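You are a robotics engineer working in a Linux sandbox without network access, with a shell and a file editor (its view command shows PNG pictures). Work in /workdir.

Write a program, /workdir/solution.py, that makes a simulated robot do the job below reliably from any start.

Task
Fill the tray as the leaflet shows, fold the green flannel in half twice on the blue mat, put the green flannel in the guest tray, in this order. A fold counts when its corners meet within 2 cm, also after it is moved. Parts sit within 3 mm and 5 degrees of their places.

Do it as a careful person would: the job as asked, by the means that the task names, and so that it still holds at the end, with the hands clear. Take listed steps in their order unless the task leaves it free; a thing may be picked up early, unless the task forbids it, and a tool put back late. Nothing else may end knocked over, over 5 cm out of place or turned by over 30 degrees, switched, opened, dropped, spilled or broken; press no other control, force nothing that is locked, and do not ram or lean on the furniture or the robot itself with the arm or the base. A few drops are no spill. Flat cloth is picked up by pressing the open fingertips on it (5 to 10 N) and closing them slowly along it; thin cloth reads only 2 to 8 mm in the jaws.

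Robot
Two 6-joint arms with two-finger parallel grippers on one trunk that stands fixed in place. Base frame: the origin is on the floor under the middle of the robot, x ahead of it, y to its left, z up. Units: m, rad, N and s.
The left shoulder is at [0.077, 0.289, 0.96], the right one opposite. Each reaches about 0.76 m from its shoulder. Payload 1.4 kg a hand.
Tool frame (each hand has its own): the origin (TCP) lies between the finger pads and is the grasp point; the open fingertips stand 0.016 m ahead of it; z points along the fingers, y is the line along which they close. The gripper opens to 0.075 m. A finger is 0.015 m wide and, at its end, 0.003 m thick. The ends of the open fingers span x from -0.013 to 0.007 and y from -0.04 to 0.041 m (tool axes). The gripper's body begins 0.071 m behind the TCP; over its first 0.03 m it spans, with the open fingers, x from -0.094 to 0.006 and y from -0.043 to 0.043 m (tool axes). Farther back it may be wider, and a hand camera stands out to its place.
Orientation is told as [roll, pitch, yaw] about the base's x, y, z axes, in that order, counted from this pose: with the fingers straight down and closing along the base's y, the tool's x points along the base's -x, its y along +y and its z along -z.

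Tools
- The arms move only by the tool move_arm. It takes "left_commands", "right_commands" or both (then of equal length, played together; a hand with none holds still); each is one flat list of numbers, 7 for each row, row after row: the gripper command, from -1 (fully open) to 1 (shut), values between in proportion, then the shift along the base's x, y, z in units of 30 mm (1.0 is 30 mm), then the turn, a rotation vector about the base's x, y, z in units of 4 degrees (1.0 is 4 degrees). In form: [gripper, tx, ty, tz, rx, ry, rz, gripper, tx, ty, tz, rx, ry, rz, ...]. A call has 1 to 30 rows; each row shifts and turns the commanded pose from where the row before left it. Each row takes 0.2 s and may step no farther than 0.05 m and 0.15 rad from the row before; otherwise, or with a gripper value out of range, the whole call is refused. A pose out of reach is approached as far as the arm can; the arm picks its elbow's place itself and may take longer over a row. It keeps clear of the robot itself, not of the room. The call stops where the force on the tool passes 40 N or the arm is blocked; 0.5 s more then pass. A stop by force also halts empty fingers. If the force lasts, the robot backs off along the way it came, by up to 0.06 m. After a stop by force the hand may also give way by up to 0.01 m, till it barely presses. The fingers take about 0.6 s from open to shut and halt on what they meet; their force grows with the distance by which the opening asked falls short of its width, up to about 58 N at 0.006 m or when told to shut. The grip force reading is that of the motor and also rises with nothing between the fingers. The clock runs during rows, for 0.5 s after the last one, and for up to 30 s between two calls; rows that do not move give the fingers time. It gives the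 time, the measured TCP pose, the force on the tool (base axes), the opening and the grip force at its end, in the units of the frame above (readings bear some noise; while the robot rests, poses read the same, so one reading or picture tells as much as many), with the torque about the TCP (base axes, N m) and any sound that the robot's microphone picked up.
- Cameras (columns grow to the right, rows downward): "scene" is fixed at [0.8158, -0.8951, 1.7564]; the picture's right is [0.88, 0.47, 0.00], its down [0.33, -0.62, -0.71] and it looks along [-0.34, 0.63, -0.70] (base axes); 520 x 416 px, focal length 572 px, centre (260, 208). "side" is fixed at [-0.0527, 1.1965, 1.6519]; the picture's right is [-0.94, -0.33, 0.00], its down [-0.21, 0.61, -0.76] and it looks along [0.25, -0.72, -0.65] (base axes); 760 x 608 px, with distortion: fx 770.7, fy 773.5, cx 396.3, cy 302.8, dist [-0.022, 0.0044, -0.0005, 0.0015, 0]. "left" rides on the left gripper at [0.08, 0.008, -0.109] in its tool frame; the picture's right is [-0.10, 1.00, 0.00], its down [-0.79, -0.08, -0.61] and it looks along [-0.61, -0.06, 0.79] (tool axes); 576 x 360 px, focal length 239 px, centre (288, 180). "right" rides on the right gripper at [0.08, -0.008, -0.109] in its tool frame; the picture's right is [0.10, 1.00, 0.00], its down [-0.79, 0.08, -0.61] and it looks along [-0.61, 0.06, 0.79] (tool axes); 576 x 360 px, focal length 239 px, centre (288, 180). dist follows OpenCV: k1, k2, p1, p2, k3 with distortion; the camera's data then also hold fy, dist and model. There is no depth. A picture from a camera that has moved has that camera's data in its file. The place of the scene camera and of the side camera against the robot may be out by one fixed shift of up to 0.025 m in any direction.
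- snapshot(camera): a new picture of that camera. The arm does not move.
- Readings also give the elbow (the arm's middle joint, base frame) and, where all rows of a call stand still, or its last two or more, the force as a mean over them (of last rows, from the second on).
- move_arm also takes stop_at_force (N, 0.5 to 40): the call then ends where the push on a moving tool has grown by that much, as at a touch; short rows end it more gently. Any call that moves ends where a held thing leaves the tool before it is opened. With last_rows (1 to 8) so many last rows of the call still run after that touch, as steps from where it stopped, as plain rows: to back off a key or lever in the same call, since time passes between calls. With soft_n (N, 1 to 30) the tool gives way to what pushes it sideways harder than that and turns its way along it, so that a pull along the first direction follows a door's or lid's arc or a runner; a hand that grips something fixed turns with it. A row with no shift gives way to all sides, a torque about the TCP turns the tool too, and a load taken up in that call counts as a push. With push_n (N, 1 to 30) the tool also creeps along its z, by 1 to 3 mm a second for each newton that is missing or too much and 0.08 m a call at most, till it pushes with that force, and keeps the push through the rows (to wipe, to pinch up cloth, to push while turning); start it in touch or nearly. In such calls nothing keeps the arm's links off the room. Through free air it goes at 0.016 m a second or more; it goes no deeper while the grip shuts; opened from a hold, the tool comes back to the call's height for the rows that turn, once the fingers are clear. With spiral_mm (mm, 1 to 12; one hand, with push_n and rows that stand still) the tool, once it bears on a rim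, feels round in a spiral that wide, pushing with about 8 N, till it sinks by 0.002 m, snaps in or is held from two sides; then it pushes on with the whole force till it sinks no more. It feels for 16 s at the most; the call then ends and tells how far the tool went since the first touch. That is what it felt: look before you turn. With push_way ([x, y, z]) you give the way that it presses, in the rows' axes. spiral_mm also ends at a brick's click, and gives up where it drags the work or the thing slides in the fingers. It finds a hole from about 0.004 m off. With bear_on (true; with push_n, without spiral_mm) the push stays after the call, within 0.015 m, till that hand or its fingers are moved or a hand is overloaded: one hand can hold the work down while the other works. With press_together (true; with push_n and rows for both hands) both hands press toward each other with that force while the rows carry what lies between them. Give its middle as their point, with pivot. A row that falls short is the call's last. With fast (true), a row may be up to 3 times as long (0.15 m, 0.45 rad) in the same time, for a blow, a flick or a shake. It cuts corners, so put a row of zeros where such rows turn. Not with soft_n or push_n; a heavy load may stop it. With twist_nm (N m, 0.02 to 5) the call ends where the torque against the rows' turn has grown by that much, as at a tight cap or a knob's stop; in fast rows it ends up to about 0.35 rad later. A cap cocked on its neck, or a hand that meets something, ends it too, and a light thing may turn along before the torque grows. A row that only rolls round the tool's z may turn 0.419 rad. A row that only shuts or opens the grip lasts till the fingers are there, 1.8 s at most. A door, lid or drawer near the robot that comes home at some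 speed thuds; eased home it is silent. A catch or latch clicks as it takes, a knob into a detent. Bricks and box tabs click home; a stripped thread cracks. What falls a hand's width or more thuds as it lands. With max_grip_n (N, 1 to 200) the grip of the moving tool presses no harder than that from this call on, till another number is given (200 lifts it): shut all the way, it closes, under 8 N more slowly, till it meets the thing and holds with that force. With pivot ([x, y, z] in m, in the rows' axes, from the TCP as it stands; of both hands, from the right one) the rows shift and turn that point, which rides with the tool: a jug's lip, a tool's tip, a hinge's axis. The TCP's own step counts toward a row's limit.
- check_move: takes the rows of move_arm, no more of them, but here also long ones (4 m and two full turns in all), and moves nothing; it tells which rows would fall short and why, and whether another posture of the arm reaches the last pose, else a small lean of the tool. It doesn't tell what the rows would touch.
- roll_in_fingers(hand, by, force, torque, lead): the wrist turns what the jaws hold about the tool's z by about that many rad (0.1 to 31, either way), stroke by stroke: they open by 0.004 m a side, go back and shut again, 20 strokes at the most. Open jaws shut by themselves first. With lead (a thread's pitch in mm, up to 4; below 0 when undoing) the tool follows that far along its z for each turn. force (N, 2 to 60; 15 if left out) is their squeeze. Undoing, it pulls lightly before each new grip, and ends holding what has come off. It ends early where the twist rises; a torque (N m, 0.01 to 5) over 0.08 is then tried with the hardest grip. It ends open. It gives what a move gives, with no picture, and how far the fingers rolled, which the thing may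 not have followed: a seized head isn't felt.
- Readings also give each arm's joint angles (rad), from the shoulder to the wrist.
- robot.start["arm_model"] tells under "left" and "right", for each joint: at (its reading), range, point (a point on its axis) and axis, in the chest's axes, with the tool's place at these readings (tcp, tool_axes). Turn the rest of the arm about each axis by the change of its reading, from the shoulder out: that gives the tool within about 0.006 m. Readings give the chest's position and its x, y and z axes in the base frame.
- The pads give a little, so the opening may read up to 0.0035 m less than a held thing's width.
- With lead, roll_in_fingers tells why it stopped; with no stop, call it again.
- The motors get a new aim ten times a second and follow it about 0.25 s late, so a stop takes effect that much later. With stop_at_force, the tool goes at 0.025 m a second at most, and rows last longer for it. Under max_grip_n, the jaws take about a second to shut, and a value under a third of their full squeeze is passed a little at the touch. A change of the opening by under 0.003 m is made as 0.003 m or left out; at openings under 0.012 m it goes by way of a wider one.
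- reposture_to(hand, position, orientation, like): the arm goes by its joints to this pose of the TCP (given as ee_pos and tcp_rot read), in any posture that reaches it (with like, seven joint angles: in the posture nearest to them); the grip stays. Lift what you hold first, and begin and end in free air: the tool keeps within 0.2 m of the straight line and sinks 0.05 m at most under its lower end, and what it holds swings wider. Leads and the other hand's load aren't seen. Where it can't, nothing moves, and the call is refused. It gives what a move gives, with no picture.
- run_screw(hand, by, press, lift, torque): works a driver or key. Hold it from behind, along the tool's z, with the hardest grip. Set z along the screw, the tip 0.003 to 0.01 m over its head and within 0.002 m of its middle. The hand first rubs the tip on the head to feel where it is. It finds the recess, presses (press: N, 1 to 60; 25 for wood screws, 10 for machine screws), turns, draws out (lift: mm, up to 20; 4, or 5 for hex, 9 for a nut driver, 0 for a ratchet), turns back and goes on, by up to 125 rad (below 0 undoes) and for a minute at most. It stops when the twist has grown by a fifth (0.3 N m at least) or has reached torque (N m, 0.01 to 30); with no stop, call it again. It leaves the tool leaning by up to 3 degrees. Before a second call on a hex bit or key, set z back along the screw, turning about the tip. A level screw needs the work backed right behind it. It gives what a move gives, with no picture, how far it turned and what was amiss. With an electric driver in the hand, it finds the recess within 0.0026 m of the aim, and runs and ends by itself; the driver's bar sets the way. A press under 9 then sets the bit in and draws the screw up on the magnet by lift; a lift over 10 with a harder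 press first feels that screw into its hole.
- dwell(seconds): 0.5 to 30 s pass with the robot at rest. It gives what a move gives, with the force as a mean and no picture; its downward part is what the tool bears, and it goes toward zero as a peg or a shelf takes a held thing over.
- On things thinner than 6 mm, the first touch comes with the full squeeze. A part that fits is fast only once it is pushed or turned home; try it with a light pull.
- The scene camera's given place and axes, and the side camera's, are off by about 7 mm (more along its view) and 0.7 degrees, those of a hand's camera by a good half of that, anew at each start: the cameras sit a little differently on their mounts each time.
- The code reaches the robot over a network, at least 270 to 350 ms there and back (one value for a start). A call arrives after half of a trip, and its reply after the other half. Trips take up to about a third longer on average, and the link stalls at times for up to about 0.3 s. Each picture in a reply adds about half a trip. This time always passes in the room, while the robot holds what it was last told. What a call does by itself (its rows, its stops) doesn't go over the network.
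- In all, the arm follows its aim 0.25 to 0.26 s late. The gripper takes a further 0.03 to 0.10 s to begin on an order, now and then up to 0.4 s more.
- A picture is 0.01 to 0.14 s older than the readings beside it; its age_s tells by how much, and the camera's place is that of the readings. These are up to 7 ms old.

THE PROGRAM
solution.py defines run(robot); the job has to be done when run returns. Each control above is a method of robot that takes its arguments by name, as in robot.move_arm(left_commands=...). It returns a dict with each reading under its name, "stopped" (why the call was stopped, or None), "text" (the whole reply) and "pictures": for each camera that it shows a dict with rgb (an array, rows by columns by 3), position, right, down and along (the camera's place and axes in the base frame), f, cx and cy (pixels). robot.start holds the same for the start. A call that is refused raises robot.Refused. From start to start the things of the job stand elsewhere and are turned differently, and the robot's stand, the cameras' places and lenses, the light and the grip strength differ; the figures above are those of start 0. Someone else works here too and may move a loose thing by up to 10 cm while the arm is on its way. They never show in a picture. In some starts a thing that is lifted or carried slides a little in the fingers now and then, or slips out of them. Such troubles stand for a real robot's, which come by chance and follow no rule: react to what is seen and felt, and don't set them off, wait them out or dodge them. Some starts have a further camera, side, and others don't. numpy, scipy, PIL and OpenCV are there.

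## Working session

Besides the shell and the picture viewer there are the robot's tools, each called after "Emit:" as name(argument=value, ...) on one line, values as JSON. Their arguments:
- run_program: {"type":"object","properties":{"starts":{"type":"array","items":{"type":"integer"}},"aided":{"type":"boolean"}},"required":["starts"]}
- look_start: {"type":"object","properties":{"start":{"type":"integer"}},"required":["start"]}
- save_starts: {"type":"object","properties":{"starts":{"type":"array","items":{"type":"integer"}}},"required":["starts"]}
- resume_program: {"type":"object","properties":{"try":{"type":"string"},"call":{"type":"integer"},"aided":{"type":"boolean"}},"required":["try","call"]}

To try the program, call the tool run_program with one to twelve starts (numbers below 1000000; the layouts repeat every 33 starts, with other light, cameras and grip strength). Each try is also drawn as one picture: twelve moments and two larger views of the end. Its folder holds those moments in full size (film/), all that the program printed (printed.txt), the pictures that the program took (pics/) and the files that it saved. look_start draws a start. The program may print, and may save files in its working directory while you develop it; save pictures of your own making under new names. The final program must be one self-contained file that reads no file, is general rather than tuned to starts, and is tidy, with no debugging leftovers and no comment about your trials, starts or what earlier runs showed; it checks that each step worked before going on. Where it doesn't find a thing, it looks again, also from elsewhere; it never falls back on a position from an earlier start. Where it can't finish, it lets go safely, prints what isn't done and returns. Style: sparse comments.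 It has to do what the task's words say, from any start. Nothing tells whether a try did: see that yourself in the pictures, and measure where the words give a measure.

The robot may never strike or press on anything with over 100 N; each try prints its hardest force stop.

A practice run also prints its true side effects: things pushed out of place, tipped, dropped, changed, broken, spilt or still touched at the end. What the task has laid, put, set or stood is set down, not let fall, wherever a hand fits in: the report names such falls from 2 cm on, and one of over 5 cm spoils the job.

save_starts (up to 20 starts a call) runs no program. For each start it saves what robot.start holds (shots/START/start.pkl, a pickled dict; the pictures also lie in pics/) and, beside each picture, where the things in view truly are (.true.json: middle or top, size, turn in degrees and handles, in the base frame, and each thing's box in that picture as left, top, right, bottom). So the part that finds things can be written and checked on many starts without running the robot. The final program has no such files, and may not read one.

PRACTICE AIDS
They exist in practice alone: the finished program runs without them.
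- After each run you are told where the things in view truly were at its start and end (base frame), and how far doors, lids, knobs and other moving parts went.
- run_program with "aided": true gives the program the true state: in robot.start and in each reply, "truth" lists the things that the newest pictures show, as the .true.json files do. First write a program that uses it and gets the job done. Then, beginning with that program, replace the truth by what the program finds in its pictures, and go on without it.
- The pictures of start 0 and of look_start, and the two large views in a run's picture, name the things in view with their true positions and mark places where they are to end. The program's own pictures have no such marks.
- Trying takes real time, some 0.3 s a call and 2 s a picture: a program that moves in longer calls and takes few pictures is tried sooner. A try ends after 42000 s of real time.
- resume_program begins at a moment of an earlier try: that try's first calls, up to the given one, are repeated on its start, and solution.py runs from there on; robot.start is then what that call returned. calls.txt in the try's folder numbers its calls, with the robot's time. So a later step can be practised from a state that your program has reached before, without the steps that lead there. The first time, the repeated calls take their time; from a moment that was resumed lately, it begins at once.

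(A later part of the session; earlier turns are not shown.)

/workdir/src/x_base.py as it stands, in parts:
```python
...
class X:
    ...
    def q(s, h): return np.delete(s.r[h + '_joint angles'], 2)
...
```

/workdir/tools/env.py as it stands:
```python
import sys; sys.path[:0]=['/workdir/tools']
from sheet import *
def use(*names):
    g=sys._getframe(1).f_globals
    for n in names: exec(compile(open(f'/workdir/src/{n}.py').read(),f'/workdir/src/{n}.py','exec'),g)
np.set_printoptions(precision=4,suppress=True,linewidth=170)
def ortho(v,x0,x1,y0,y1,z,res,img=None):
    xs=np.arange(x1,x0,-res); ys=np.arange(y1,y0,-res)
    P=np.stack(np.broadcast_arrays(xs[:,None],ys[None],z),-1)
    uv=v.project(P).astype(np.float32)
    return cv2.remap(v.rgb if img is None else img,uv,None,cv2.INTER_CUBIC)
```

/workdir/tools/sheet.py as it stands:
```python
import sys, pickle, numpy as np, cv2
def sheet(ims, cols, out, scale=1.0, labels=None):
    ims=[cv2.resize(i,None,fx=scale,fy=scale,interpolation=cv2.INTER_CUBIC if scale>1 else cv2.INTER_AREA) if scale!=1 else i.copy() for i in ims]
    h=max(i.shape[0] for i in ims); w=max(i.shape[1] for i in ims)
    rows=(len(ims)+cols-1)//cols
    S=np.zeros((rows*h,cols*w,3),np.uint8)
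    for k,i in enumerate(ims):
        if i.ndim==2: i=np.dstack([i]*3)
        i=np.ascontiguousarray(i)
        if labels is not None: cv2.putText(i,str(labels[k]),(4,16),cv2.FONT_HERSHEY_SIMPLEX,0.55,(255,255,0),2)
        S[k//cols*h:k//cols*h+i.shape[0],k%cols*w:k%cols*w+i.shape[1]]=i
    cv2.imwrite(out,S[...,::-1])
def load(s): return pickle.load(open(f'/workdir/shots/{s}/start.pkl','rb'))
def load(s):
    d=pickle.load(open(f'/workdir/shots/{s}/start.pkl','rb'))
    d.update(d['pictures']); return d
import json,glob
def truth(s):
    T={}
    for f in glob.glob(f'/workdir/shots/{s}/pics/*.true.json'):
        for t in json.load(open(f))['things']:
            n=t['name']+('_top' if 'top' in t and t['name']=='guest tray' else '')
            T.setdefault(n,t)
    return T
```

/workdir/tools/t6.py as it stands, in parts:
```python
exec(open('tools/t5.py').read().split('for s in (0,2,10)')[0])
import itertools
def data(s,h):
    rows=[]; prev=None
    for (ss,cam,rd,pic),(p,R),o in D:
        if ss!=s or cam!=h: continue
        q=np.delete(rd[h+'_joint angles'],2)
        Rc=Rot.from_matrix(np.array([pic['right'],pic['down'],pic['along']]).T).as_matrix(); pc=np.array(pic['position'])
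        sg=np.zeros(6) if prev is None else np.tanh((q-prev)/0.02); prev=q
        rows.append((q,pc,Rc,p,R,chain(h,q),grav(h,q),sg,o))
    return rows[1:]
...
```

```bash
cd /workdir; cat > src/kin.py <<'E'
"""Fill the guest tray, then flatten the flannel, fold it twice and lay it in the tray."""
import itertools

import cv2
import numpy as np
from scipy import ndimage
from scipy.spatial.transform import Rotation as Rot

TABLE = 0.74
UP = np.array([0.0, 0.0, 1.0])


class Trouble(Exception):
    pass


# ---------------------------------------------------------------- geometry

def rx(a):
    c, s = np.cos(a), np.sin(a)
    return np.array([[1, 0, 0], [0, c, -s], [0, s, c]])


def ry(a):
    c, s = np.cos(a), np.sin(a)
    return np.array([[c, 0, s], [0, 1, 0], [-s, 0, c]])


def rz(a):
    c, s = np.cos(a), np.sin(a)
    return np.array([[c, -s, 0], [s, c, 0], [0, 0, 1]])


def turn(vec):
    return cv2.Rodrigues(np.array(vec, float))[0]


def turn_vec(R):
    return Rot.from_matrix(R).as_rotvec()


def wrap(a, period=2 * np.pi):
    return (a + period / 2) % period - period / 2


def norm(v):
    return np.linalg.norm(v, axis=-1)


def unit(v):
    return v / (norm(v)[..., None] + 1e-12)


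def bearing(v):
    return np.arctan2(v[1], v[0])


def at(xy, z):
    return np.array([xy[0], xy[1], z])


def compose(a, b):
    return a[0] + a[1] @ b[0], a[1] @ b[1]


def invert(a):
    return -a[1].T @ a[0], a[1].T


def carry(pose, points):
    return np.asarray(points) @ pose[1].T + pose[0]


def nudged(pose, twist):
    return pose[0] + twist[:3], turn(twist[3:6]) @ pose[1]


def shifted(pose, shift):
    return pose[0] + shift, pose[1]


def gap(a, b):
    return np.r_[a[0] - b[0], turn_vec(a[1] @ b[1].T)]


def between(a, b, share):
    return nudged(a, gap(b, a) * share)


def flat_pose(xy_yaw, z=TABLE):
    return at(xy_yaw, z), rz(xy_yaw[2])


# ---------------------------------------------------------------- arms

DOWN = np.diag([-1.0, 1.0, -1.0])
SIDE = {'left': 1.0, 'right': -1.0}
Q_LOW = np.array([-2.583, -1.536, 0.035, -1.536, 0.035, -2.059])
Q_HIGH = np.array([3.019, 2.059, 3.054, 1.536, 3.107, 2.059])
UPPER, FORE, FORE_BEND, WRIST = 0.264, np.hypot(0.245, 0.06), np.arctan2(0.06, 0.245), 0.074
TCP_FROM_WRIST = np.array([0.044, 0.0, 0.1663])
LINK_MASS = np.array([1.5, 1.0, 0.47, 0.4, 0.6])
JAW = 0.075
TIP = 0.016


def tool_rot(heading, lean, spin=0.0):
    """Fingers down, leaning forward along the heading, then spun about their own line."""
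    return rz(heading) @ ry(-lean) @ rz(spin) @ DOWN


def arm_base(hand):
    return np.array([0.06, 0.3 * SIDE[hand], 0.96])


def chain(hand, q):
    s = -SIDE[hand]
    R1 = rz(s * q[0])
    shoulder = arm_base(hand) + 0.02 * R1[:, 0]
    elbow = shoulder + UPPER * (R1 @ ry(q[1]))[:, 2]
    wrist = elbow + FORE * (R1 @ ry(q[1] + q[2] - FORE_BEND))[:, 2]
    R4 = R1 @ ry(q[1] + q[2] + q[3] - np.pi)
    centre = wrist - WRIST * R4[:, 2]
    R5 = R4 @ rx(-s * (q[4] - np.pi / 2))
    R = R5 @ rz(-s * q[5]) @ DOWN
    points = np.array([arm_base(hand), shoulder, elbow, wrist, centre, centre])
    axes = np.array([s * UP, R1[:, 1], R1[:, 1], R1[:, 1], -s * R4[:, 0], -s * R5[:, 2]])
    return (centre + R @ TCP_FROM_WRIST, R), points, axes


def fk(hand, q):
    return chain(hand, q)[0]


def ik(hand, pose):
    p, R = pose
    s = -SIDE[hand]
    c = p - R @ TCP_FROM_WRIST - arm_base(hand)
    yaw = bearing(c)
    M = rz(-yaw) @ R @ DOWN
    side = -np.arcsin(min(1.0, max(-1.0, M[1, 2])))
    pitch = np.arctan2(M[0, 2], M[2, 2])
    spin = np.arctan2(M[1, 0], M[1, 1])
    r = np.hypot(c[0], c[1]) - 0.02 + WRIST * np.sin(pitch)
    z = c[2] + WRIST * np.cos(pitch)
    bend = (r * r + z * z - UPPER ** 2 - FORE ** 2) / (2 * UPPER * FORE)
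    if abs(bend) > 1:
        return None
    bend = np.arccos(bend)
    lift = np.arctan2(r, z) - np.arctan2(FORE * np.sin(bend), UPPER + FORE * np.cos(bend))
    elbow = bend + FORE_BEND
    return np.array([s * yaw, lift, elbow, wrap(pitch + np.pi - lift - elbow), np.pi / 2 - s * side, -s * spin])


def slack(q):
    """How far the joints are from their ends and from the stretched elbow."""
    if q is None:
        return -1.0
    return min((q - Q_LOW).min(), (Q_HIGH - q).min(), (q[2] - FORE_BEND - 0.2) / 2)


def gravity_torques(tool, points, axes):
    R = tool[1]
    centres = np.vstack([(points[1:4] + points[2:5]) / 2, points[4] + 0.02 * R[:, 2], points[4] + R @ [0.01, 0, 0.08]])
    arms = centres[None] - points[:, None]
    torques = 9.8 * LINK_MASS * (arms[..., 0] * axes[:, None, 1] - arms[..., 1] * axes[:, None, 0])
    return np.triu(torques, -1).sum(1)


# An arm's errors: joint zeros, sag per N m, play, then the twists of its foot and of its tool.
FLAW_MEAN = np.radians(np.r_[np.zeros(6), 0, 0.04, 0.04, 0.38, 1.2, 0, -0.17, 0, 0, 0, -0.06, 0, np.zeros(4), -0.8, np.zeros(7)])
FLAW_SPREAD = np.r_[np.radians([0.4, 0.5, 0.5, 2.5, 2.5, 2.5, 0.01, 0.04, 0.06, 0.15, 0.5, 0.01, 0.06, 0.04, 0.05, 0.05, 0.05, 0.06]),
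                    0.012, 0.008, 0.004, np.radians([0.4, 0.4, 0.3]), np.full(3, 0.0012), np.radians([0.3, 0.3, 0.3])]


def flawed(hand, flaws, read, q, sense):
    """The tool's true pose for a read one, and its derivative by the flaws."""
    tool, points, axes = chain(hand, q)
    load = gravity_torques(tool, points, axes)
    slips = flaws[:6] + flaws[6:12] * load + flaws[12:18] * sense
    p, R = compose(read, (flaws[24:27], turn(flaws[27:30])))
    for point, axis, slip in zip(points[::-1], axes[::-1], slips[::-1]):
        T = turn(axis * slip)
        p, R = point + T @ (p - point), T @ R
    T = turn(flaws[21:24])
    p, R = points[0] + T @ (p - points[0]) + flaws[18:21], T @ R
    joints = np.hstack([np.cross(axes, tool[0] - points), axes]).T
    foot = np.eye(6)
    foot[:3, 3:] = np.cross(np.eye(3), p - points[0]).T
    return (p, R), np.hstack([joints, joints * load, joints * sense, foot, np.kron(np.eye(2), R)])


# A finger's slices in the tool's frame: z, x of its far edge, thickness.
FINGER = np.array([[0.016, -0.007, 0.0035], [-0.011, -0.030, 0.008], [-0.025, -0.044, 0.014],
                   [-0.040, -0.066, 0.020], [-0.048, -0.095, 0.023], [-0.071, -0.095, 0.025]])
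FINGER_NEAR = 0.006


def finger_corners(opening, side):
    return np.array([[[x, side * (opening / 2 + y), z] for x in (far, FINGER_NEAR) for y in (0, thick)] for z, far, thick in FINGER])
E
cat > src/cam.py <<'E'


# ---------------------------------------------------------------- pictures

def sample(image, uv):
    flat = np.clip(uv, -9e3, 9e3).astype(np.float32).reshape(-1, 2)
    grid = np.resize(flat, (len(flat) // 1024 + 1, 1024, 2))
    out = cv2.remap(image, grid, None, cv2.INTER_LINEAR, borderMode=cv2.BORDER_REPLICATE)
    return out.reshape(-1, *image.shape[2:])[:len(flat)].reshape(uv.shape[:-1] + image.shape[2:])


def slopes(image, blur):
    soft = cv2.GaussianBlur(image, (0, 0), blur)
    return np.dstack([cv2.Sobel(soft, -1, 1, 0), cv2.Sobel(soft, -1, 0, 1)]) / 8


def across(image, uv, normals, reach):
    """Profiles of an image across edge points, in quarter pixels, and their offsets."""
    offsets = np.arange(-reach - 1.5, reach + 1.51, 0.25)
    along = normals[:, ::-1] * [1, -1]
    line = uv[:, None] + offsets[:, None] * normals[:, None]
    return sum(sample(image, line + k * along[:, None]) for k in (-1, 0, 1)) / 3, offsets


def rises(profiles):
    return 4 * ndimage.gaussian_filter1d(profiles, 2.5, axis=1, order=1)


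def peaks(strength, offsets):
    """Where along each profile the strength peaks, and how high; 0 if it does so at an end."""
    strength, offsets = strength[:, 5:-5], offsets[5:-5]
    best = strength.argmax(1)
    i = np.clip(best, 1, len(offsets) - 2)
    a, b, c = (strength[np.arange(len(i)), i + k] for k in (-1, 0, 1))
    return offsets[i] + 0.125 * np.clip((a - c) / np.minimum(a - 2 * b + c, -1e-9), -1, 1), b * (best == i)


class View:
    def __init__(self, picture):
        self.rgb = np.ascontiguousarray(picture['rgb'], np.uint8)
        self.focal = np.array([picture['f'], picture.get('fy', picture['f'])], float)
        self.centre = np.array([picture['cx'], picture['cy']], float) - 0.5
        if np.any(picture.get('dist', 0)):
            K = np.vstack([np.c_[np.diag(self.focal), self.centre], UP])
            self.rgb = cv2.undistort(self.rgb, K, np.array(picture['dist'], float))
        axes = np.array([picture['right'], picture['down'], picture['along']]).T
        self.given = self.pose = np.array(picture['position'], float), Rot.from_matrix(axes).as_matrix()
        self.colour = self.rgb.astype(np.float32) + 4
        self.light = self.colour[..., 0] + self.colour[..., 1]
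        self.blue = (self.colour[..., 2] - self.colour[..., 0]) / (1.5 * np.percentile(self.colour[::4, ::4], 75))
        self.free = np.ones(self.rgb.shape[:2], np.uint8)

    def local(self, points, pose=None):
        p, R = pose or self.pose
        return (np.asarray(points) - p) @ R

    def project(self, points, pose=None):
        c = self.local(points, pose)
        return c[..., :2] / np.maximum(c[..., 2:], 1e-3) * self.focal + self.centre

    def rays(self, uv):
        xy = (np.asarray(uv, float) - self.centre) / self.focal
        return np.concatenate([xy, np.ones_like(xy[..., :1])], -1) @ self.pose[1].T

    def on_plane(self, uv, z):
        d = self.rays(uv)
        return self.pose[0] + d * ((z - self.pose[0][2]) / np.minimum(d[..., 2:], -1e-6))

    def sees(self, uv, border=3):
        h, w = self.free.shape
        u, v = np.moveaxis(np.round(np.clip(uv, -9e3, 9e3)).astype(int), -1, 0)
        inside = (u >= border) & (u < w - border) & (v >= border) & (v < h - border)
        return inside & (self.free[np.clip(v, 0, h - 1), np.clip(u, 0, w - 1)] > 0)

    def normals(self, points, tangents, pose=None):
        t = unit(self.project(points + 1e-4 * tangents, pose) - self.project(points, pose))
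        return t[:, ::-1] * [-1, 1]

    def pull(self, points, normals, pose=None):
        """How far points move along their picture normals per metre that they move in the room."""
        c = self.local(points, pose)
        n = normals * self.focal / c[:, 2:]
        return np.c_[n, -(n * c[:, :2]).sum(1) / c[:, 2]] @ (pose or self.pose)[1].T

    def hull(self, points, pose=None, grow=0):
        mask = np.zeros_like(self.free)
        corners = cv2.convexHull(np.round(np.clip(self.project(points, pose), -3e3, 3e3) * 8).astype(np.int32))
        cv2.fillConvexPoly(mask, corners, 1, shift=3)
        if grow:
            cv2.polylines(mask, [corners], True, 1, 2 * grow, shift=3)
        return mask > 0

    def mask_gripper(self, mount, opening):
        for side in (-1, 1):
            slices = finger_corners(opening, side)
            for pair in zip(slices, slices[1:]):
                self.free[self.hull(np.vstack(pair), mount, 2)] = 0
        body = list(itertools.product((-0.095, 0.008), (-0.046, 0.046), (-0.058, -0.1)))
        self.free[self.hull(body, mount, 2)] = 0


# Edges of the open fingers as their camera sees them, in mm in the tool's frame.
FINGER_EDGES = np.array([
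    [5.1, -39.8, 15.8, 5.1, -44.5, -10.8], [5.3, -44.2, -10.9, 5.6, -59.4, -47.8], [-6.5, -37.2, 15.4, 2.3, -37.5, 16.2],
    [-44.7, -38.8, -27.8, -4.9, -36.7, 16.7], [5.5, 38.6, 15.9, -3.7, 38.1, 14.7], [-5.2, 37.6, 15.8, -52.6, 40.5, -37.2],
    [5.1, 45.7, -11.1, 5.0, 41.0, 15.7], [5.5, 62.8, -53.2, 5.3, 45.4, -11.2], [5.2, -38.4, 15.1, 7.1, -40.3, 14.1],
    [5.8, 41.1, 15.3, 4.3, 38.4, 15.7], [11.9, -56.3, -55.6, 3.6, -61.8, -67.6], [7.7, 61.3, -60.0, 7.5, 61.1, -53.9]]) / 1000


def fit_mount(views, mount):
    """The camera's true pose in the tool's frame, from the outline of the open fingers."""
    view, image = views[0], np.mean([v.light for v in views], 0)
    spans = [(e[:3], e[3:], np.linspace(0.15, 0.85, max(3, int(norm(e[3:] - e[:3]) / 0.003)))) for e in FINGER_EDGES]
    points = np.vstack([a + shares[:, None] * (b - a) for a, b, shares in spans])
    normals = view.normals(points, np.vstack([np.tile(unit(b - a), (len(shares), 1)) for a, b, shares in spans]), mount)
    shifts = np.array(list(itertools.product(np.arange(-0.011, 0.0111, 0.001), repeat=3)))
    slope = sample(slopes(np.sqrt(image), 2), view.project(points[::2] - shifts[:, None], mount))
    twist = np.r_[shifts[np.clip((slope * normals[::2]).sum(-1), -0.15, 0.35).sum(1).argmax()], 0, 0, 0]
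    prior = np.diag(0.2 / np.repeat([0.004, 0.004], 3) ** 2)
    for reach in (4, 4, 3, 3, 2, 2, 2):
        pose = nudged(mount, twist)
        profiles, offsets = across(image, view.project(points, pose), normals, reach)
        miss, strength = peaks(rises(profiles), offsets)
        weight = (strength > 10) / (1 + (miss / (0.2 * reach)) ** 2)
        pull = view.pull(points, normals, pose)
        J = -np.c_[pull, np.cross(points - pose[0], pull)]
        twist = twist + np.linalg.solve(J.T * weight @ J + prior, J.T @ (weight * miss) - prior @ twist)
    return nudged(mount, twist)
E
cat > src/world.py <<'E'


# ---------------------------------------------------------------- tray and mat

TRAY_HALF, TRAY_HIGH = np.array([0.165, 0.108]), 0.028
BAY, BAY_HALF, BAY_FLOOR = np.array([-0.057, 0.0]), 0.1, 0.008
HOLES = [((0.139, 0.078), 0.016), ((0.139, 0.026), 0.016), ((0.139, -0.026), 0.016), ((0.139, -0.078), 0.013)]
POT_SEAT, DISH_SEAT = (0.081, -0.056), (0.081, 0.048)
POT_FLOOR, DISH_FLOOR, HOLE_FLOOR = 0.015, 0.021, 0.008
MAT_HALF = np.array([0.21, 0.28])
RIM, FOOT, HOLE, HEM = range(4)


def circle(centre, radius, count):
    a = np.arange(count) * 2 * np.pi / count
    normals = np.c_[np.cos(a), np.sin(a)]
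    return np.array(centre) + radius * normals, normals


def oblong(centre, half, step, cut=0.004):
    points, normals = [], []
    for n in np.array([(1.0, 0.0), (-1.0, 0.0), (0.0, 1.0), (0.0, -1.0)]):
        along = np.abs(n[::-1])
        length = along @ half - cut
        for t in np.linspace(-length, length, int(2 * length / step)):
            points.append(centre + n * half + t * along)
            normals.append(n)
    return np.array(points), np.array(normals)


def table_edges():
    """Rows of: point, the way its wall faces, kind, and the hole or seat that it belongs to."""
    rows = []

    def add(outline, facing, z, kind, seat=-1):
        points, normals = outline
        rows.append(np.c_[points, np.full(len(points), z), facing * normals, np.tile([0, kind, seat], (len(points), 1))])

    for k, (centre, radius) in enumerate(HOLES):
        add(circle(centre, radius - 0.00015, 24), -1, TRAY_HIGH, HOLE, k)
    for seat, outline, facing, floor in ((4, circle(POT_SEAT, 0.0249, 36), -1, POT_FLOOR),
                                         (5, oblong(DISH_SEAT, np.array([0.028, 0.04]), 0.004), -1, DISH_FLOOR),
                                         (-1, oblong(BAY, np.full(2, BAY_HALF), 0.006, 0.008), -1, BAY_FLOOR),
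                                         (-1, oblong((0, 0), TRAY_HALF, 0.007), 1, 0.0)):
        add(outline, facing, TRAY_HIGH, RIM, seat)
        add(outline, facing, floor, FOOT, seat)
    add(oblong((0, 0), MAT_HALF + 0.0001, 0.011), 1, 0.0003, HEM)
    return np.vstack(rows)


EDGES = table_edges()
EDGE_KIND, EDGE_SEAT = EDGES[:, 6].astype(int), EDGES[:, 7].astype(int)
ON_MAT = EDGE_KIND == HEM


def placed_edges(tray, mat, chosen=slice(None)):
    rows, on_mat = EDGES[chosen], ON_MAT[chosen, None]
    points = np.where(on_mat, carry(flat_pose(mat), rows[:, :3]), carry(flat_pose(tray), rows[:, :3]))
    return points, np.where(on_mat, rows[:, 3:6] @ rz(mat[2]).T, rows[:, 3:6] @ rz(tray[2]).T)


def scan_table(view, on_mat, centre, span):
    """Search a picture for the mat or the tray; gives x, y, yaw and how well it matched."""
    step, pad = 0.003, 130
    count = (np.array(span) / step).astype(int)
    xs, ys = (c + step * np.arange(-n - pad, n + pad + 1) for c, n in zip(centre, count))
    z = TABLE + (0 if on_mat else TRAY_HIGH)
    uv = view.project(np.stack(np.broadcast_arrays(xs[:, None], ys[None], z), -1))
    plan = sample(view.blue if on_mat else np.log(view.light), uv)
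    slope = slopes(plan, 1.6 if on_mat else 1.0)[..., ::-1] * view.sees(uv, 6)[..., None]
    slope /= np.maximum(norm(slope), 0.035 if on_mat else 0.08)[..., None]
    rows = EDGES[ON_MAT if on_mat else (EDGE_KIND == RIM) | (EDGE_KIND == HOLE)][::2]
    best = (-np.inf, None)
    for yaw in np.radians(np.arange(-20, 20.1, 2.5)):
        points, facing = rows[:, :3] @ rz(yaw).T, rows[:, 3:6] @ rz(yaw).T
        shown = (facing @ unit(view.pose[0] - at(centre, z)) > 0.15) | (rows[:, 6] >= HOLE)
        score = 0
        for (i, j), n in zip(np.round(points[shown, :2] / step).astype(int) + pad, facing[shown, :2].astype(np.float32)):
            window = slope[i:i + 2 * count[0] + 1, j:j + 2 * count[1] + 1]
            score = score - window[..., 0] * n[0] - window[..., 1] * n[1]
        i, j = np.unravel_index(score.argmax(), score.shape)
        best = max(best, (score[i, j] / shown.sum(), (xs[i + pad], ys[j + pad], yaw)))
    return np.array(best[1]), best[0]


def is_wood(rgb):
    r, g, b = np.moveaxis(rgb, -1, 0)
    return (r > 1.25 * b) & (g > 0.52 * r) & (g < 0.97 * r) & (g > 1.08 * b)


def expected_edges(view, pose, tray, mat, hidden):
    points, facing = placed_edges(tray, mat)
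    uv = view.project(points, pose)
    shown = ((facing * unit(pose[0] - points)).sum(1) > 0.15) | (EDGE_KIND >= HOLE)
    chosen = np.flatnonzero(shown & view.sees(uv, 4) & (view.local(points, pose)[:, 2] > 0.03) & ~hidden)
    normals = view.normals(points[chosen], np.cross(UP, facing[chosen]), pose)
    outward = ((view.project(points + 1e-4 * facing, pose) - uv)[chosen] * normals).sum(1) > 0
    return chosen, uv[chosen], normals * np.where(outward == (EDGE_KIND[chosen] == FOOT), 1, -1)[:, None]


def find_edges(view, chosen, uv, normals, reach):
    hem = ON_MAT[chosen]
    light, offsets = across(view.light, uv, normals, reach)
    blue = across(view.blue, uv, normals, reach)[0]
    miss, strength = peaks(rises(np.where(hem[:, None], 1.5 * blue, light / light.mean(1, keepdims=True))), offsets)
    uv = uv + normals * miss[:, None]
    good = (strength > 0.08) & is_wood(sample(view.colour, uv + normals * np.where(hem, -2.5, 2.0)[:, None]))
    return chosen[good], uv[good], normals[good]


def edge_misfit(view, pose, tray, mat, found):
    """Misses in pixels, and their derivatives by the camera's twist, the tray's and the mat's place."""
    chosen, uv, normals = found
    points = placed_edges(tray, mat, chosen)[0]
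    pull = view.pull(points, normals, pose)
    places = [np.c_[pull[:, :2], np.cross(points - at(place, 0), pull)[:, 2]] * (ON_MAT[chosen, None] == is_mat)
              for place, is_mat in ((tray, False), (mat, True))]
    return ((uv - view.project(points, pose)) * normals).sum(1), np.c_[-pull, -np.cross(points - pose[0], pull), *places]


def edge_weights(miss, scale):
    return 1 / (2.5 * scale) ** 2 / (1 + (miss / scale) ** 2) ** 2


def match_edges(view, pose, tray, mat, spread, hidden):
    """The likeliest twist of the camera and shifts of tray and mat, and the edges that bear it out."""
    chosen, uv, normals = expected_edges(view, pose, tray, mat, hidden)
    if len(chosen) < 25:
        return None
    info = np.linalg.inv(spread)
    J = edge_misfit(view, pose, tray, mat, (chosen, uv, normals))[1]
    doubt = np.sqrt(np.percentile((J @ spread * J).sum(1), 80))
    guesses, reaches = [np.zeros(12)], (4, 3, 2, 2)
    if doubt > 2:
        reaches = (9, 7, 5, 4, 3, 2, 2)
        guesses += likely_guesses(view, pose, tray, mat, spread, chosen, normals, min(doubt / 3, 5))
    best = None
    for x in guesses:
        for reach in reaches:
            seen = expected_edges(view, nudged(pose, x), tray + x[6:9], mat + x[9:], hidden)
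            if len(seen[0]) < 15:
                break
            found = find_edges(view, *seen, reach)
            for scale in (reach / 2, reach / 3, reach / 4):
                miss, J = edge_misfit(view, nudged(pose, x), tray + x[6:9], mat + x[9:], found)
                weight = edge_weights(miss, scale)
                x = x + np.linalg.solve(J.T * weight @ J + info, J.T @ (weight * miss) - info @ x)
        else:
            close = np.abs(miss) < 0.6
            merit = close.sum() - 0.2 * len(seen[0]) - x @ info @ x
            if best is None or merit > best[0]:
                best = merit, x, tuple(a[np.abs(miss) < 1.2] for a in found), seen[0], found[0][close]
    return best and best[1:]


def likely_guesses(view, pose, tray, mat, spread, chosen, normals, blur):
    keep = EDGE_KIND[chosen] != FOOT
    chosen, normals = chosen[keep][::2], normals[keep][::2]
    points = placed_edges(tray, mat, chosen)[0]
    slope = np.dstack([slopes(np.log(view.light), blur), slopes(1.5 * view.blue, blur)]) * view.free[..., None]
    rng = np.random.default_rng(0)
    xs = rng.multivariate_normal(np.zeros(12), 1.3 * spread, 4000)
    for narrowing in (0.3, 0.15, None):
        moves = np.where(ON_MAT[chosen, None], xs[:, None, 9:11], xs[:, None, 6:8])
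        offsets = points + np.pad(moves, ((0, 0), (0, 0), (0, 1))) - (pose[0] + xs[:, None, :3])
        c = offsets @ (Rot.from_rotvec(xs[:, 3:6]).as_matrix() @ pose[1])
        uv = c[..., :2] / np.maximum(c[..., 2:], 1e-3) * view.focal + view.centre
        g = sample(slope, uv)
        g = (np.where(ON_MAT[chosen, None], g[..., 2:], g[..., :2]) * normals).sum(-1)
        order = np.argsort(-(np.clip(g * blur, -0.05, 0.12) * view.sees(uv)).sum(1))
        if narrowing:
            xs = np.repeat(xs[order[:60]], 40, 0) + narrowing * rng.multivariate_normal(np.zeros(12), spread, 2400)
    picked = []
    for k in order[:400]:
        if len(picked) < 5 and all(norm(uv[k] - uv[j]).mean() > 5 for j in picked):
            picked.append(k)
    return list(xs[picked])


class World:
    """The arms' flaws and the places of mat and tray, fitted to all hand pictures so far."""

    JITTER = np.diag(np.repeat([0.0005, 0.0012], 3) ** 2)
    FLAWS = {'left': slice(0, 30), 'right': slice(30, 60)}

    def __init__(self, tray, mat):
        self.mean = np.r_[FLAW_MEAN, FLAW_MEAN, mat, tray]
        self.x = self.mean.copy()
        places = np.kron(np.ones((2, 2)), np.diag([0.02, 0.02, 0.015]) ** 2) + np.diag([0.005, 0.005, 0.015] * 2) ** 2
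        self.prior = np.zeros((66, 66))
        self.prior[:60, :60], self.prior[60:, 60:] = np.diag(np.tile(FLAW_SPREAD, 2) ** -2), np.linalg.inv(places)
        self.spread = np.linalg.inv(self.prior)
        self.sightings = []
        self.filled = set()

    @property
    def mat(self):
        return self.x[60:63]

    @property
    def tray(self):
        return self.x[-3:]

    def flaws(self, hand):
        return self.x[self.FLAWS[hand]]

    def tray_may_move(self, by, to=None):
        n = len(self.x)
        start = self.tray if to is None else to
        self.mean = np.r_[self.mean, self.mean[-3:] + start - self.tray]
        self.x = np.r_[self.x, start]
        self.prior = np.pad(self.prior, (0, 3))
        self.prior[n - 3:, n - 3:] += np.kron([[1, -1], [-1, 1]], np.diag([by, by, 4 * by]) ** 2 + 1e-12) * 0
        self.prior[n - 3:, n - 3:] += np.kron([[1, -1], [-1, 1]], np.diag(np.array([by, by, 4 * by]) ** -2.0))
        self.solve(1)

    def camera(self, view, tray_at):
        """A hand camera's pose as the fit has it, and the derivative of it, tray and mat by the state."""
        tool, by_flaws = flawed(view.hand, self.flaws(view.hand), *view.state)
        pose = compose(tool, view.mount)
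        by_flaws[:3] += np.cross(by_flaws[3:].T, pose[0] - tool[0]).T
        D = np.zeros((12, len(self.x)))
        D[:6, self.FLAWS[view.hand]] = by_flaws
        D[6:9, tray_at:tray_at + 3] = D[9:, 60:63] = np.eye(3)
        return pose, D

    def hidden(self):
        return np.isin(EDGE_SEAT, list(self.filled))

    def sight(self, view):
        """Place a hand's view by the edges in it and learn from it; tells the share of the tray's edges that were met."""
        tray_at = len(self.x) - 3
        view.pose, D = self.camera(view, tray_at)
        spread = D @ self.spread @ D.T + np.pad(self.JITTER, (0, 6))
        match = match_edges(view, view.pose, self.tray, self.mat, spread, self.hidden())
        if match is None:
            return None
        x, found, seen, met = match
        if len(met) > max(25, 0.33 * len(seen)):
            self.sightings.append([view.lens(), found, tray_at, x[:6]])
            self.x = self.x + self.spread @ D.T @ np.linalg.solve(spread, x)
            self.sightings[-1][3] = gap(nudged(view.pose, x), self.camera(view, tray_at)[0])
            self.solve(2)
            view.pose = nudged(self.camera(view, tray_at)[0], self.sightings[-1][3])
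        on_tray = (~ON_MAT[seen]).sum()
        return (~ON_MAT[met]).sum() / on_tray if on_tray > 60 else None

    def solve(self, rounds):
        steady = np.linalg.inv(self.JITTER)
        for _ in range(rounds):
            H, g, backs = self.prior.copy(), self.prior @ (self.mean - self.x), []
            for view, found, tray_at, own in self.sightings:
                pose, D = self.camera(view, tray_at)
                miss, J = edge_misfit(view, nudged(pose, own), self.x[tray_at:tray_at + 3], self.mat, found)
                weight = edge_weights(miss, 0.5)
                A, b = J.T * weight @ J, J.T @ (weight * miss)
                K = np.linalg.inv(A[:6, :6] + steady)
                alone = K @ (b[:6] - steady @ own)
                H += D.T @ (A - A[:, :6] @ K @ A[:6]) @ D
                g += D.T @ (b - A[:, :6] @ alone)
                backs.append((alone, K @ A[:6] @ D))
            self.spread = np.linalg.inv(H)
            step = self.spread @ g
            self.x = self.x + step
            for sighting, (alone, follow) in zip(self.sightings, backs):
                sighting[3] = sighting[3] + alone - follow @ step
E
python3 - <<'E'
s=open('/workdir/src/world.py').read()
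s=s.replace("        self.prior[n - 3:, n - 3:] += np.kron([[1, -1], [-1, 1]], np.diag([by, by, 4 * by]) ** 2 + 1e-12) * 0\n","")
open('/workdir/src/world.py','w').write(s)
s=open('/workdir/src/cam.py').read()
s=s.replace("    def local(self, points, pose=None):",'''    def lens(self):
        """A copy without the pixels."""
        bare = copy.copy(self)
        bare.rgb = bare.colour = bare.light = bare.blue = bare.free = None
        return bare

    def local(self, points, pose=None):''')
open('/workdir/src/cam.py','w').write(s)
s=open('/workdir/src/kin.py').read()
s=s.replace("import itertools","import copy\nimport itertools")
open('/workdir/src/kin.py','w').write(s)
E
cat > tools/t12.py <<'E'
from env import *
use('kin','cam','world')
import time
out=[]
for s in range(40):
    d=load(s); T=truth(s); t=time.time(); row=[]
    for c in ('scene','side'):
        v=View(d[c]); m,a=scan_table(v,True,(0.47,0.35),(0.25,0.4)); tr,b=scan_table(v,False,(0.45,0.0),(0.25,0.3))
        row+=[norm(m[:2]-T['blue mat']['top'][:2])*1000,np.degrees(m[2]),a,norm(tr[:2]-T['guest tray']['centre'][:2])*1000,np.degrees(tr[2]),b]
    out.append(row)
    if max(row[0],row[3],row[6],row[9])>40: print(s,np.round(row,2))
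out=np.array(out); print(np.percentile(out,[0,10,50,90,100],axis=0).round(2),time.time()-t)
E
python3 tools/t12.py
```

```text
0 [20.88  0.    0.99 16.    0.    0.98 41.18  0.    0.95 47.76 -2.5   0.82]
4 [11.05  0.    0.87  8.06  0.    0.99  8.25  0.    0.96 85.88  0.    0.34]
6 [ 9.9   0.    0.97 11.18  0.    0.99 19.65  0.    0.83 42.06  0.    0.79]
7 [16.55  0.    0.79 10.3   0.    0.96 24.08  0.    0.53 66.48  2.5   0.36]
10 [33.02  0.    0.67 18.97 -2.5   0.74 15.81  0.    0.67 60.3   2.5   0.33]
11 [15.13  0.    0.89 13.15  0.    0.99 15.52  0.    0.81 50.64 -2.5   0.52]
13 [49.37  0.    0.8  40.79 -2.5   0.81  7.21  0.    0.98  6.4   0.    0.96]
17 [ 4.12  0.    0.99  4.12  0.    0.96 46.01  0.    0.99 34.06  0.    0.93]
22 [ 37.48   0.     0.84  32.45   2.5    0.92   8.     0.     0.78 127.46   2.5    0.33]
26 [ 41.23   0.     0.59 207.21 -17.5    0.37  17.46   0.     0.64  17.26   0.     0.79]
33 [42.58  0.    0.71 33.38 -2.5   0.47 11.4   0.    0.91  5.83  0.    0.97]
34 [16.55  0.    0.8  17.2   0.    0.92 45.18  0.    0.75 36.24  0.    0.74]
38 [32.28  0.    0.99 23.41  0.    0.95 31.91  0.    0.96 43.19  0.    0.84]
[[  2.24   0.     0.38   4.12 -17.5    0.37   2.24   0.     0.53   2.24 -10.     0.33]
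 [  8.03   0.     0.66   9.98  -2.5    0.8    6.78   0.     0.71   6.35  -2.5    0.4 ]
 [ 20.55   0.     0.87  16.32   0.     0.95  16.84   0.     0.9   19.63   0.     0.85]
 [ 37.72   0.     0.99  30.09   0.25   0.99  31.44   0.     0.99  51.6    0.     0.97]
 [ 49.37   0.     1.   207.21   2.5    0.99  46.01   0.     1.   127.46   2.5    0.99]] 0.4870870113372803
```

```bash
cd /workdir; cat > tools/t13.py <<'E'
from env import *
use('kin','cam','world')
ims=[]
for s,c in ((8,'side'),(9,'side'),(2,'side')):
    v=View(load(s)[c]); im=ortho(v,-0.3,0.3,-0.55,0.55,0.9,0.002); im[:,25::50,2]=200; im[::50,:,2]=200; ims.append(im)
for s,c in ((0,'scene'),(0,'side'),(5,'scene')):
    v=View(load(s)[c]); im=ortho(v,-0.3,0.3,-0.55,0.55,0.9,0.002); im[:,25::50,2]=200; im[::50,:,2]=200; ims.append(im)
sheet([(255*(i/255)**.7).astype(np.uint8) for i in ims],3,'v/a.png')
E
python3 tools/t13.py
```

```text
(no output)
```

View /workdir/v/a.png

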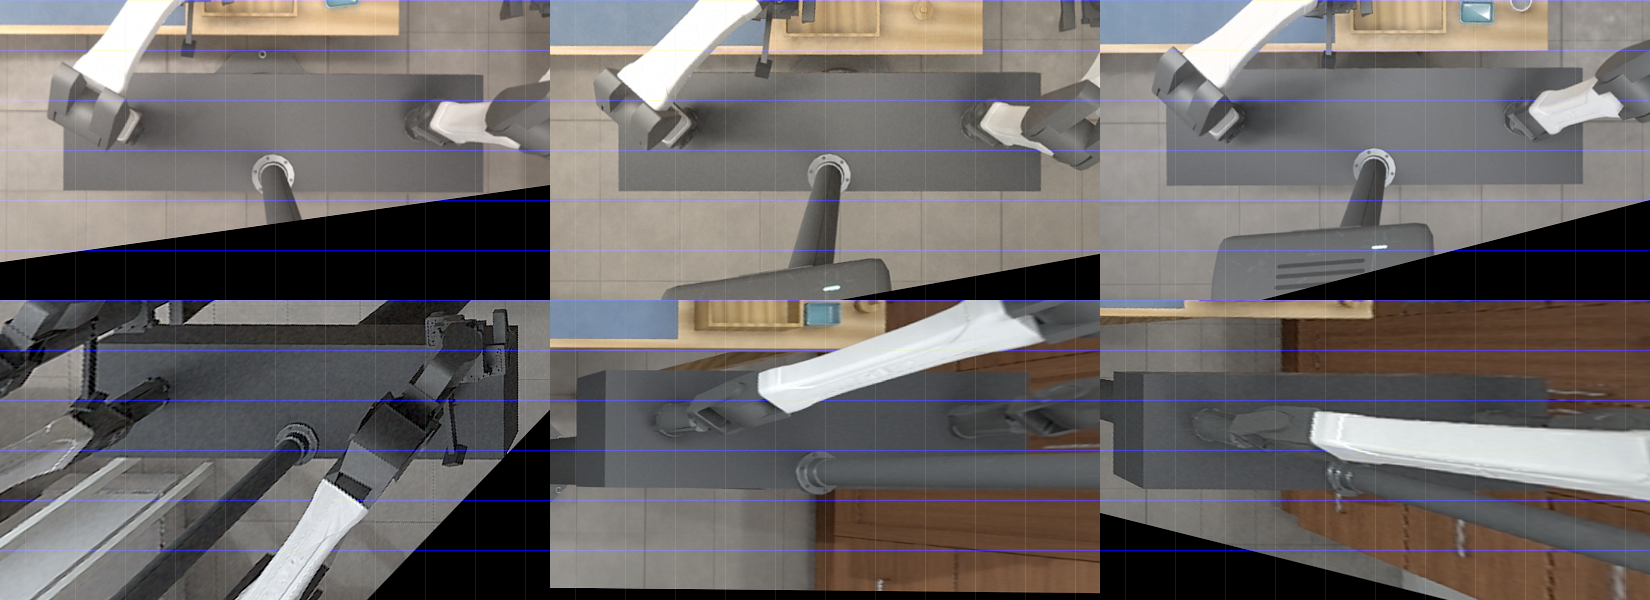

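```bash
cd /workdir
cat > src/rig.py <<'E'


# ---------------------------------------------------------------- room to move

def box_distance(points, pose, half):
    d = np.abs((points - pose[0]) @ pose[1]) - half
    return norm(np.maximum(d, 0)) + np.minimum(d.max(-1), 0)


def hand_balls(hand, opening):
    """The hand as balls (x, y, z, radius) in the tool's frame."""
    balls = []
    for z in (0.016, 0.012, 0.007, 0.0, -0.008, -0.016, -0.025, -0.033, -0.04, -0.048, -0.06, -0.07):
        far, thick = (np.interp(-z, -FINGER[:, 0], FINGER[:, k]) for k in (1, 2))
        for x in np.linspace(far, FINGER_NEAR, 2 + int(-far / 0.009)):
            balls += [(x, side * (opening / 2 + y), z, 0.0) for side in (-1, 1) for y in (0, thick)]
    balls += [(x, y, z, 0.008) for x in np.linspace(-0.087, -0.002, 6) for y in np.linspace(-0.04, 0.04, 6) for z in (-0.066, -0.082)]
    balls += [(-0.044, 0, z, 0.035) for z in (-0.11, -0.14, -0.17)]
    balls += [(x, 0.006 * SIDE[hand], -0.117, 0.01) for x in (0.0, 0.015, 0.03, 0.045, 0.06)]
    return np.array(balls + [(0.085, 0.008 * SIDE[hand], -0.117, 0.024)])


PLATE = (np.array([0.0375, 0.0, 0.87]), np.eye(3)), np.array([0.1175, 0.42, 0.027])


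def robot_distance(points):
    d = box_distance(points, *PLATE) - 0.008
    for hand in SIDE:
        d = np.minimum(d, norm(points - arm_base(hand) + [0, 0, 0.02]) - 0.07)
    return d


def tray_distance(points, tray):
    local = (points - at(tray, TABLE)) @ rz(tray[2])
    xy, z = local[..., :2], local[..., 2]
    d = box_distance(local, (np.zeros(3), np.eye(3)), np.r_[TRAY_HALF, TRAY_HIGH])
    return np.maximum(d, np.minimum(BAY_HALF - np.abs(xy - BAY).max(-1), z - BAY_FLOOR))


# ---------------------------------------------------------------- the robot

def spline(waypoints, lengths, pace):
    """Rows along a chain of legs, gentle at both ends; a leg is a function of its share."""
    ends = np.cumsum(lengths)
    total = max(ends[-1], 1e-6)
    count = max(2, int(np.ceil(total / pace + min(2.0, total / pace * 2))))
    speed = np.minimum(np.minimum(np.arange(count) + 0.5, np.arange(count)[::-1] + 0.3) / 2, 1)
    out = []
    for s in np.cumsum(speed) / speed.sum() * total:
        k = min(np.searchsorted(ends, s), len(ends) - 1)
        out.append(waypoints[k](1 - (ends[k] - s) / max(lengths[k], 1e-9)))
    return out


def stride(a, b):
    d = gap(a, b)
    return max(norm(d[:3]), 0.3 * norm(d[3:]))


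class Arm:
    STICK = np.array([0.003, 0.008, 0.007, 0.005, 0.005, 0.004])

    def __init__(self, hand, reading):
        self.hand = hand
        self.flaws = FLAW_MEAN
        self.sense = np.zeros(6)
        self.q = None
        self.hear(reading)
        self.aim = self.read
        self.grip = 1 - 2 * min(self.opening / JAW, 1)
        self.given_mount = compose(invert(self.read), View(reading['pictures'][hand]).given)
        self.mount, self.mounts_read = self.given_mount, 1

    def hear(self, reading):
        get = lambda name: np.array(reading[f'{self.hand}_{name}'], float)
        q = np.delete(get('joint angles'), 2)
        if self.q is not None:
            self.sense = np.clip(self.sense + (q - self.q) / 0.003 * (np.abs(q - self.q) > 0.0025), -1, 1)
        self.q = q
        self.read = get('ee_pos'), Rot.from_euler('xyz', get('tcp_rot')).as_matrix() @ DOWN
        self.opening, self.force = float(get('opening')), get('contact_force')

    @property
    def pose(self):
        return flawed(self.hand, self.flaws, self.read, self.q, self.sense)[0]

    def pose_at(self, q):
        return flawed(self.hand, self.flaws, fk(self.hand, q), q, np.zeros(6))[0]

    def joints_for(self, pose, sense=0):
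        """The joint readings that put the tool truly there, or None."""
        f, foot = self.flaws, arm_base(self.hand)
        p, R = compose(pose, invert((f[24:27], turn(f[27:30]))))
        T = turn(-f[21:24])
        q = ik(self.hand, (foot + T @ (p - f[18:21] - foot), T @ R))
        return None if q is None else q - f[:6] - f[6:12] * gravity_torques(*chain(self.hand, q)) - f[12:18] * sense

    def reaches(self, pose, margin=0.03):
        return slack(self.joints_for(pose)) > margin

    def command_for(self, pose):
        q = self.joints_for(pose)
        if slack(q) < -0.02:
            raise Trouble(f'the {self.hand} arm does not reach there')
        return fk(self.hand, q)

    def aimed(self):
        q = ik(self.hand, self.aim)
        return self.pose if q is None else self.pose_at(q)


class Rig:
    def __init__(self, robot):
        self.robot = robot
        self.arms = {hand: Arm(hand, robot.start) for hand in SIDE}
        self.cameras = [name for name in ('scene', 'side') if name in robot.start['pictures']]
        self.world = None
        self.stopped = None

    def call(self, control, **arguments):
        reply = getattr(self.robot, control)(**arguments)
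        for arm in self.arms.values():
            arm.hear(reply)
        self.stopped = reply['stopped']
        return reply

    def send(self, commands, grips=None, rest=0, **options):
        """Play commanded poses, hand by hand; true if the call was not stopped."""
        count = max(len(poses) for poses in commands.values()) + rest
        rows = {}
        for hand, poses in commands.items():
            arm = self.arms[hand]
            poses = [arm.aim] + list(poses)
            poses += poses[-1:] * (count + 1 - len(poses))
            grip = np.broadcast_to((grips or {}).get(hand, arm.grip), count)
            steps = np.array([gap(b, a) for a, b in zip(poses, poses[1:])]) / np.repeat([0.03, np.radians(4)], 3)
            rows[hand] = np.c_[grip, steps]
            arm.aim, arm.grip = poses[-1], float(grip[-1])
        for k in range(0, count, 30):
            reply = self.call('move_arm', **{f'{hand}_commands': r[k:k + 30].ravel().tolist() for hand, r in rows.items()}, **options)
            lost = self.stopped or 'out of reach' in reply['text']
            if lost or 'push_n' in options:
                for hand in rows:
                    self.arms[hand].aim = self.arms[hand].read
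            if lost:
                return False
        return True

    def follow(self, paths, pace=0.04, grips=None, rest=0, **options):
        """Move the hands together along straight legs through true poses."""
        chains = {hand: [self.arms[hand].aimed()] + list(poses) for hand, poses in paths.items()}
        legs = range(max(map(len, chains.values())) - 1)
        lengths = [max(stride(c[k], c[k + 1]) for c in chains.values()) for k in legs]
        rows = spline([lambda s, k=k: {hand: between(c[k], c[k + 1], s) for hand, c in chains.items()} for k in legs], lengths, pace)
        return self.send({hand: [self.arms[hand].command_for(row[hand]) for row in rows] for hand in paths}, grips, rest, **options)

    def line(self, arm, *poses, pace=0.03, opening=None, **options):
        grips = None if opening is None else {arm.hand: 1 - 2 * opening / JAW}
        return self.follow({arm.hand: poses}, pace, grips, **options)

    def swing(self, arm, joints, pace=0.04, opening=None, **options):
        """Move through joint postures."""
        start = ik(arm.hand, arm.aim)
        qs = [arm.q if start is None else start] + list(joints)
        dense = [a + (b - a) * s for a, b in zip(qs, qs[1:]) for s in np.linspace(0, 1, 8, endpoint=False)] + qs[-1:]
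        poses = [fk(arm.hand, q) for q in dense]
        legs = [lambda s, a=a, b=b: fk(arm.hand, a + (b - a) * s) for a, b in zip(dense, dense[1:])]
        rows = spline(legs, [stride(a, b) for a, b in zip(poses, poses[1:])], pace)
        done = self.send({arm.hand: rows}, None if opening is None else {arm.hand: 1 - 2 * opening / JAW}, **options)
        if done and len(rows) > 4:
            arm.aim = between(arm.aim, arm.read, 0.15)
        return done

    def jaws(self, arm, opening, rows=1, **options):
        grips = np.linspace(arm.grip, 1 - 2 * opening / JAW, rows + 1)[1:]
        return self.send({arm.hand: [arm.aim] * rows}, {arm.hand: grips}, **options)

    def settle(self, arm, pose, within=0.0007, tries=6, weights=(1, 1, 1)):
        """Work the joints against their friction till the tool rests at this pose."""
        extra = np.zeros(6)
        for _ in range(tries):
            miss = gap(pose, arm.pose)
            if norm(miss[:3] * weights) < within and norm(miss[3:]) < 0.015:
                return True
            now, aimed = ik(arm.hand, arm.read), ik(arm.hand, arm.aim)
            wanted = ik(arm.hand, nudged(arm.read, miss))
            if now is None or aimed is None or wanted is None:
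                return False
            error = wanted - now
            way = np.clip(error / np.array([0.001, 0.0015, 0.002, 0.003, 0.004, 0.008]), -1, 1)
            way *= np.abs(way) > 0.6
            held = aimed - now
            lead = np.where(way > 0, np.maximum(held, 0.8 * Arm.STICK), np.where(way < 0, np.minimum(held, -0.8 * Arm.STICK), held))
            goal = fk(arm.hand, now + lead + 0.9 * error * (way != 0))
            if not self.send({arm.hand: [between(arm.aim, goal, 0.6), goal]}):
                return False
        return norm(gap(pose, arm.pose)[:3] * weights) < within

    def picture(self, camera):
        view = View(self.robot.snapshot(camera=camera)['pictures'][camera])
        if camera in self.arms:
            arm = self.arms[camera]
            arm.mounts_read += 1
            arm.given_mount = between(arm.given_mount, compose(invert(arm.read), view.given), 1 / arm.mounts_read)
            view.hand, view.opening = camera, arm.opening
            view.state = compose(view.given, invert(arm.given_mount)), arm.q, arm.sense
        return view

    def place_view(self, view):
        arm = self.arms[view.hand]
        view.mount = arm.mount
        view.mask_gripper(arm.mount, view.opening)
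        view.tray_met = self.world.sight(view)
        view.tool = compose(view.pose, invert(arm.mount))
        for arm in self.arms.values():
            arm.flaws = self.world.flaws(arm.hand)
        return view

    def look(self, arm):
        return self.place_view(self.picture(arm.hand))


def facing(hand, point):
    return bearing(point[:2] - arm_base(hand)[:2])


def watching(hand, target, distance, lean, spin=0.0, swerve=0.0, off_axis=0.33):
    """The tool pose whose camera sees the target from that far, in the clear part of its picture."""
    R = tool_rot(facing(hand, target) + swerve, lean, spin)
    return target - R @ (np.array([0.08, 0, -0.109]) + distance * np.array([-np.sin(off_axis), 0, np.cos(off_axis)])), R
E
cat > src/dev.py <<'E'


# ---- development hooks
import pickle, time, traceback, atexit
np.set_printoptions(precision=4, suppress=True, linewidth=170)
LOG = []
def say(*a):
    with open('say.txt', 'a') as f: print(f'[{DEV["n"]} {DEV["t"]:.0f}s]', *a, file=f)
DEV = dict(n=0, t=0.0, truth=None, views=0)
_call, _picture, _place = Rig.call, Rig.picture, Rig.place_view
def call_(self, control, **kw):
    r = _call(self, control, **kw); DEV['n'] += 1; DEV['t'] = r['t']; DEV['text'] = r['text']
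    if r['stopped'] or 'out of reach' in r['text']:
        say('STOP', r['stopped'], [l for l in r['text'].split('\n') if 'reach' in l])
    return r
class Spy:
    def __init__(s, robot): s.r = robot; s.start = robot.start; s.Refused = robot.Refused; DEV['truth'] = robot.start.get('truth')
    def __getattr__(s, n): return getattr(s.r, n)
    def snapshot(s, camera):
        r = s.r.snapshot(camera=camera); DEV['n'] += 1; DEV['truth'] = r.get('truth'); return r
def picture_(self, camera):
    v = _picture(self, camera); v.n = DEV['n']; v.truth = DEV['truth']; v.camera = camera
    if camera not in self.arms: keep(v)
    return v
def keep(v):
    d = {k: w for k, w in v.__dict__.items() if k not in ('colour', 'light', 'blue', 'rgb', 'free')}
    d['png'] = cv2.imencode('.png', v.rgb)[1]
    with open('views.pkl', 'ab') as f: pickle.dump(d, f)
def place_(self, v):
    _place(self, v); v.world = (self.world.tray.copy(), self.world.mat.copy()); keep(v); return v
Rig.call, Rig.picture, Rig.place_view = call_, picture_, place_
def true_of(name):
    return next((t for t in DEV['truth'] or [] if t['name'] == name and 'centre' in t), None)
_run = run
def run(robot):
    t = time.process_time()
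    try: _run(Spy(robot))
    except Exception:
        say(traceback.format_exc()); print(traceback.format_exc()[-700:])
    say('cpu', time.process_time() - t)
E
cat > src/x3.py <<'E'


PARK = {hand: (np.array([0.24, 0.56 * SIDE[hand], 0.99]), tool_rot(0.9 * SIDE[hand], 0.2)) for hand in SIDE}

def begin(robot):
    rig = Rig(robot)
    for hand, arm in rig.arms.items():
        rig.swing(arm, [ik(hand, PARK[hand])], opening=JAW)
    views = [rig.picture(c) for c in rig.cameras]
    scans = [(scan_table(v, False, (0.45, 0.0), (0.25, 0.3)), scan_table(v, True, (0.47, 0.35), (0.25, 0.4))) for v in views]
    (tray, a), (mat, b) = max(scans, key=lambda s: s[0][1] + s[1][1])
    say('scan', tray, mat, a, b)
    rig.world = World(tray, mat)
    for hand, arm in rig.arms.items():
        for k, (off, dist, lean, spin, swerve) in enumerate([((0.0, 0.06), 0.36, 0.15, 0, 0), ((0.03, 0.0), 0.3, 0.2, 0.9, -0.3), ((0.0, 0.05), 0.3, 0.2, -0.9, 0.3), ((0.06, 0.0), 0.27, 0.55, 0, 0)]):
            for more in np.arange(0, 0.6, 0.1):
                pose = watching(hand, at(rig.world.tray[:2] + off, TABLE + 0.02), dist, lean + more, spin, swerve)
                pose[0][2] = max(pose[0][2], 0.9)
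                if arm.reaches(pose, 0.08): break
            rig.swing(arm, [arm.joints_for(pose)], rest=1)
            v = rig.picture(hand)
            if k == 0:
                arm.mount = fit_mount([v, View(robot.start['pictures'][hand])], arm.given_mount)
                say(hand, 'mount', gap(arm.mount, arm.given_mount) * 1000)
            before = arm.pose
            t = time.process_time(); rig.place_view(v)
            say(hand, v.tray_met, len(rig.world.sightings), gap(v.tool, before) * 1000, rig.world.tray, rig.world.mat, round(time.process_time() - t, 2))
        rig.swing(arm, [ik(hand, PARK[hand])])
    return rig
E
cat > src/x3b.py <<'E'

def run(robot):
    rig = begin(robot)
    arm = rig.arms['right']; rng = np.random.default_rng(1)
    for k in range(12):
        while True:
            p = at(rig.world.tray[:2] + [rng.uniform(-0.05, 0.14), rng.uniform(-0.2, 0.05)], 0.865)
            pose = p, tool_rot(facing('right', p) + rng.uniform(-.3, .3), rng.uniform(0.3, 0.7), rng.uniform(-.3, .3))
            if arm.reaches(shifted(pose, UP * 0.04), 0.05): break
        rig.swing(arm, [arm.joints_for(shifted(pose, UP * 0.04))])
        rig.line(arm, pose, pace=0.015)
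        hist = []
        for i in range(6):
            hist.append(round(norm(gap(pose, arm.pose)[:3]) * 1000, 1))
            if rig.settle(arm, pose, tries=1): break
        hist.append(round(norm(gap(pose, arm.pose)[:3]) * 1000, 1))
        before = arm.pose; v = rig.look(arm)
        say('settle', [float(h) for h in hist], 'pred', (gap(v.tool, before) * 1000).round(1), v.tray_met and round(v.tray_met, 2))
E
cat > mk.sh <<'E'
#!/bin/bash
# usage: mk.sh part part ... (after the core)
cd /workdir; f=""; for n in kin cam world rig "$@"; do f="$f src/$n.py"; done; cat $f > solution.py; python3 -m py_compile solution.py && wc -l solution.py
E
chmod +x mk.sh; ./mk.sh x3 x3b dev
```

```text
917 solution.py
```

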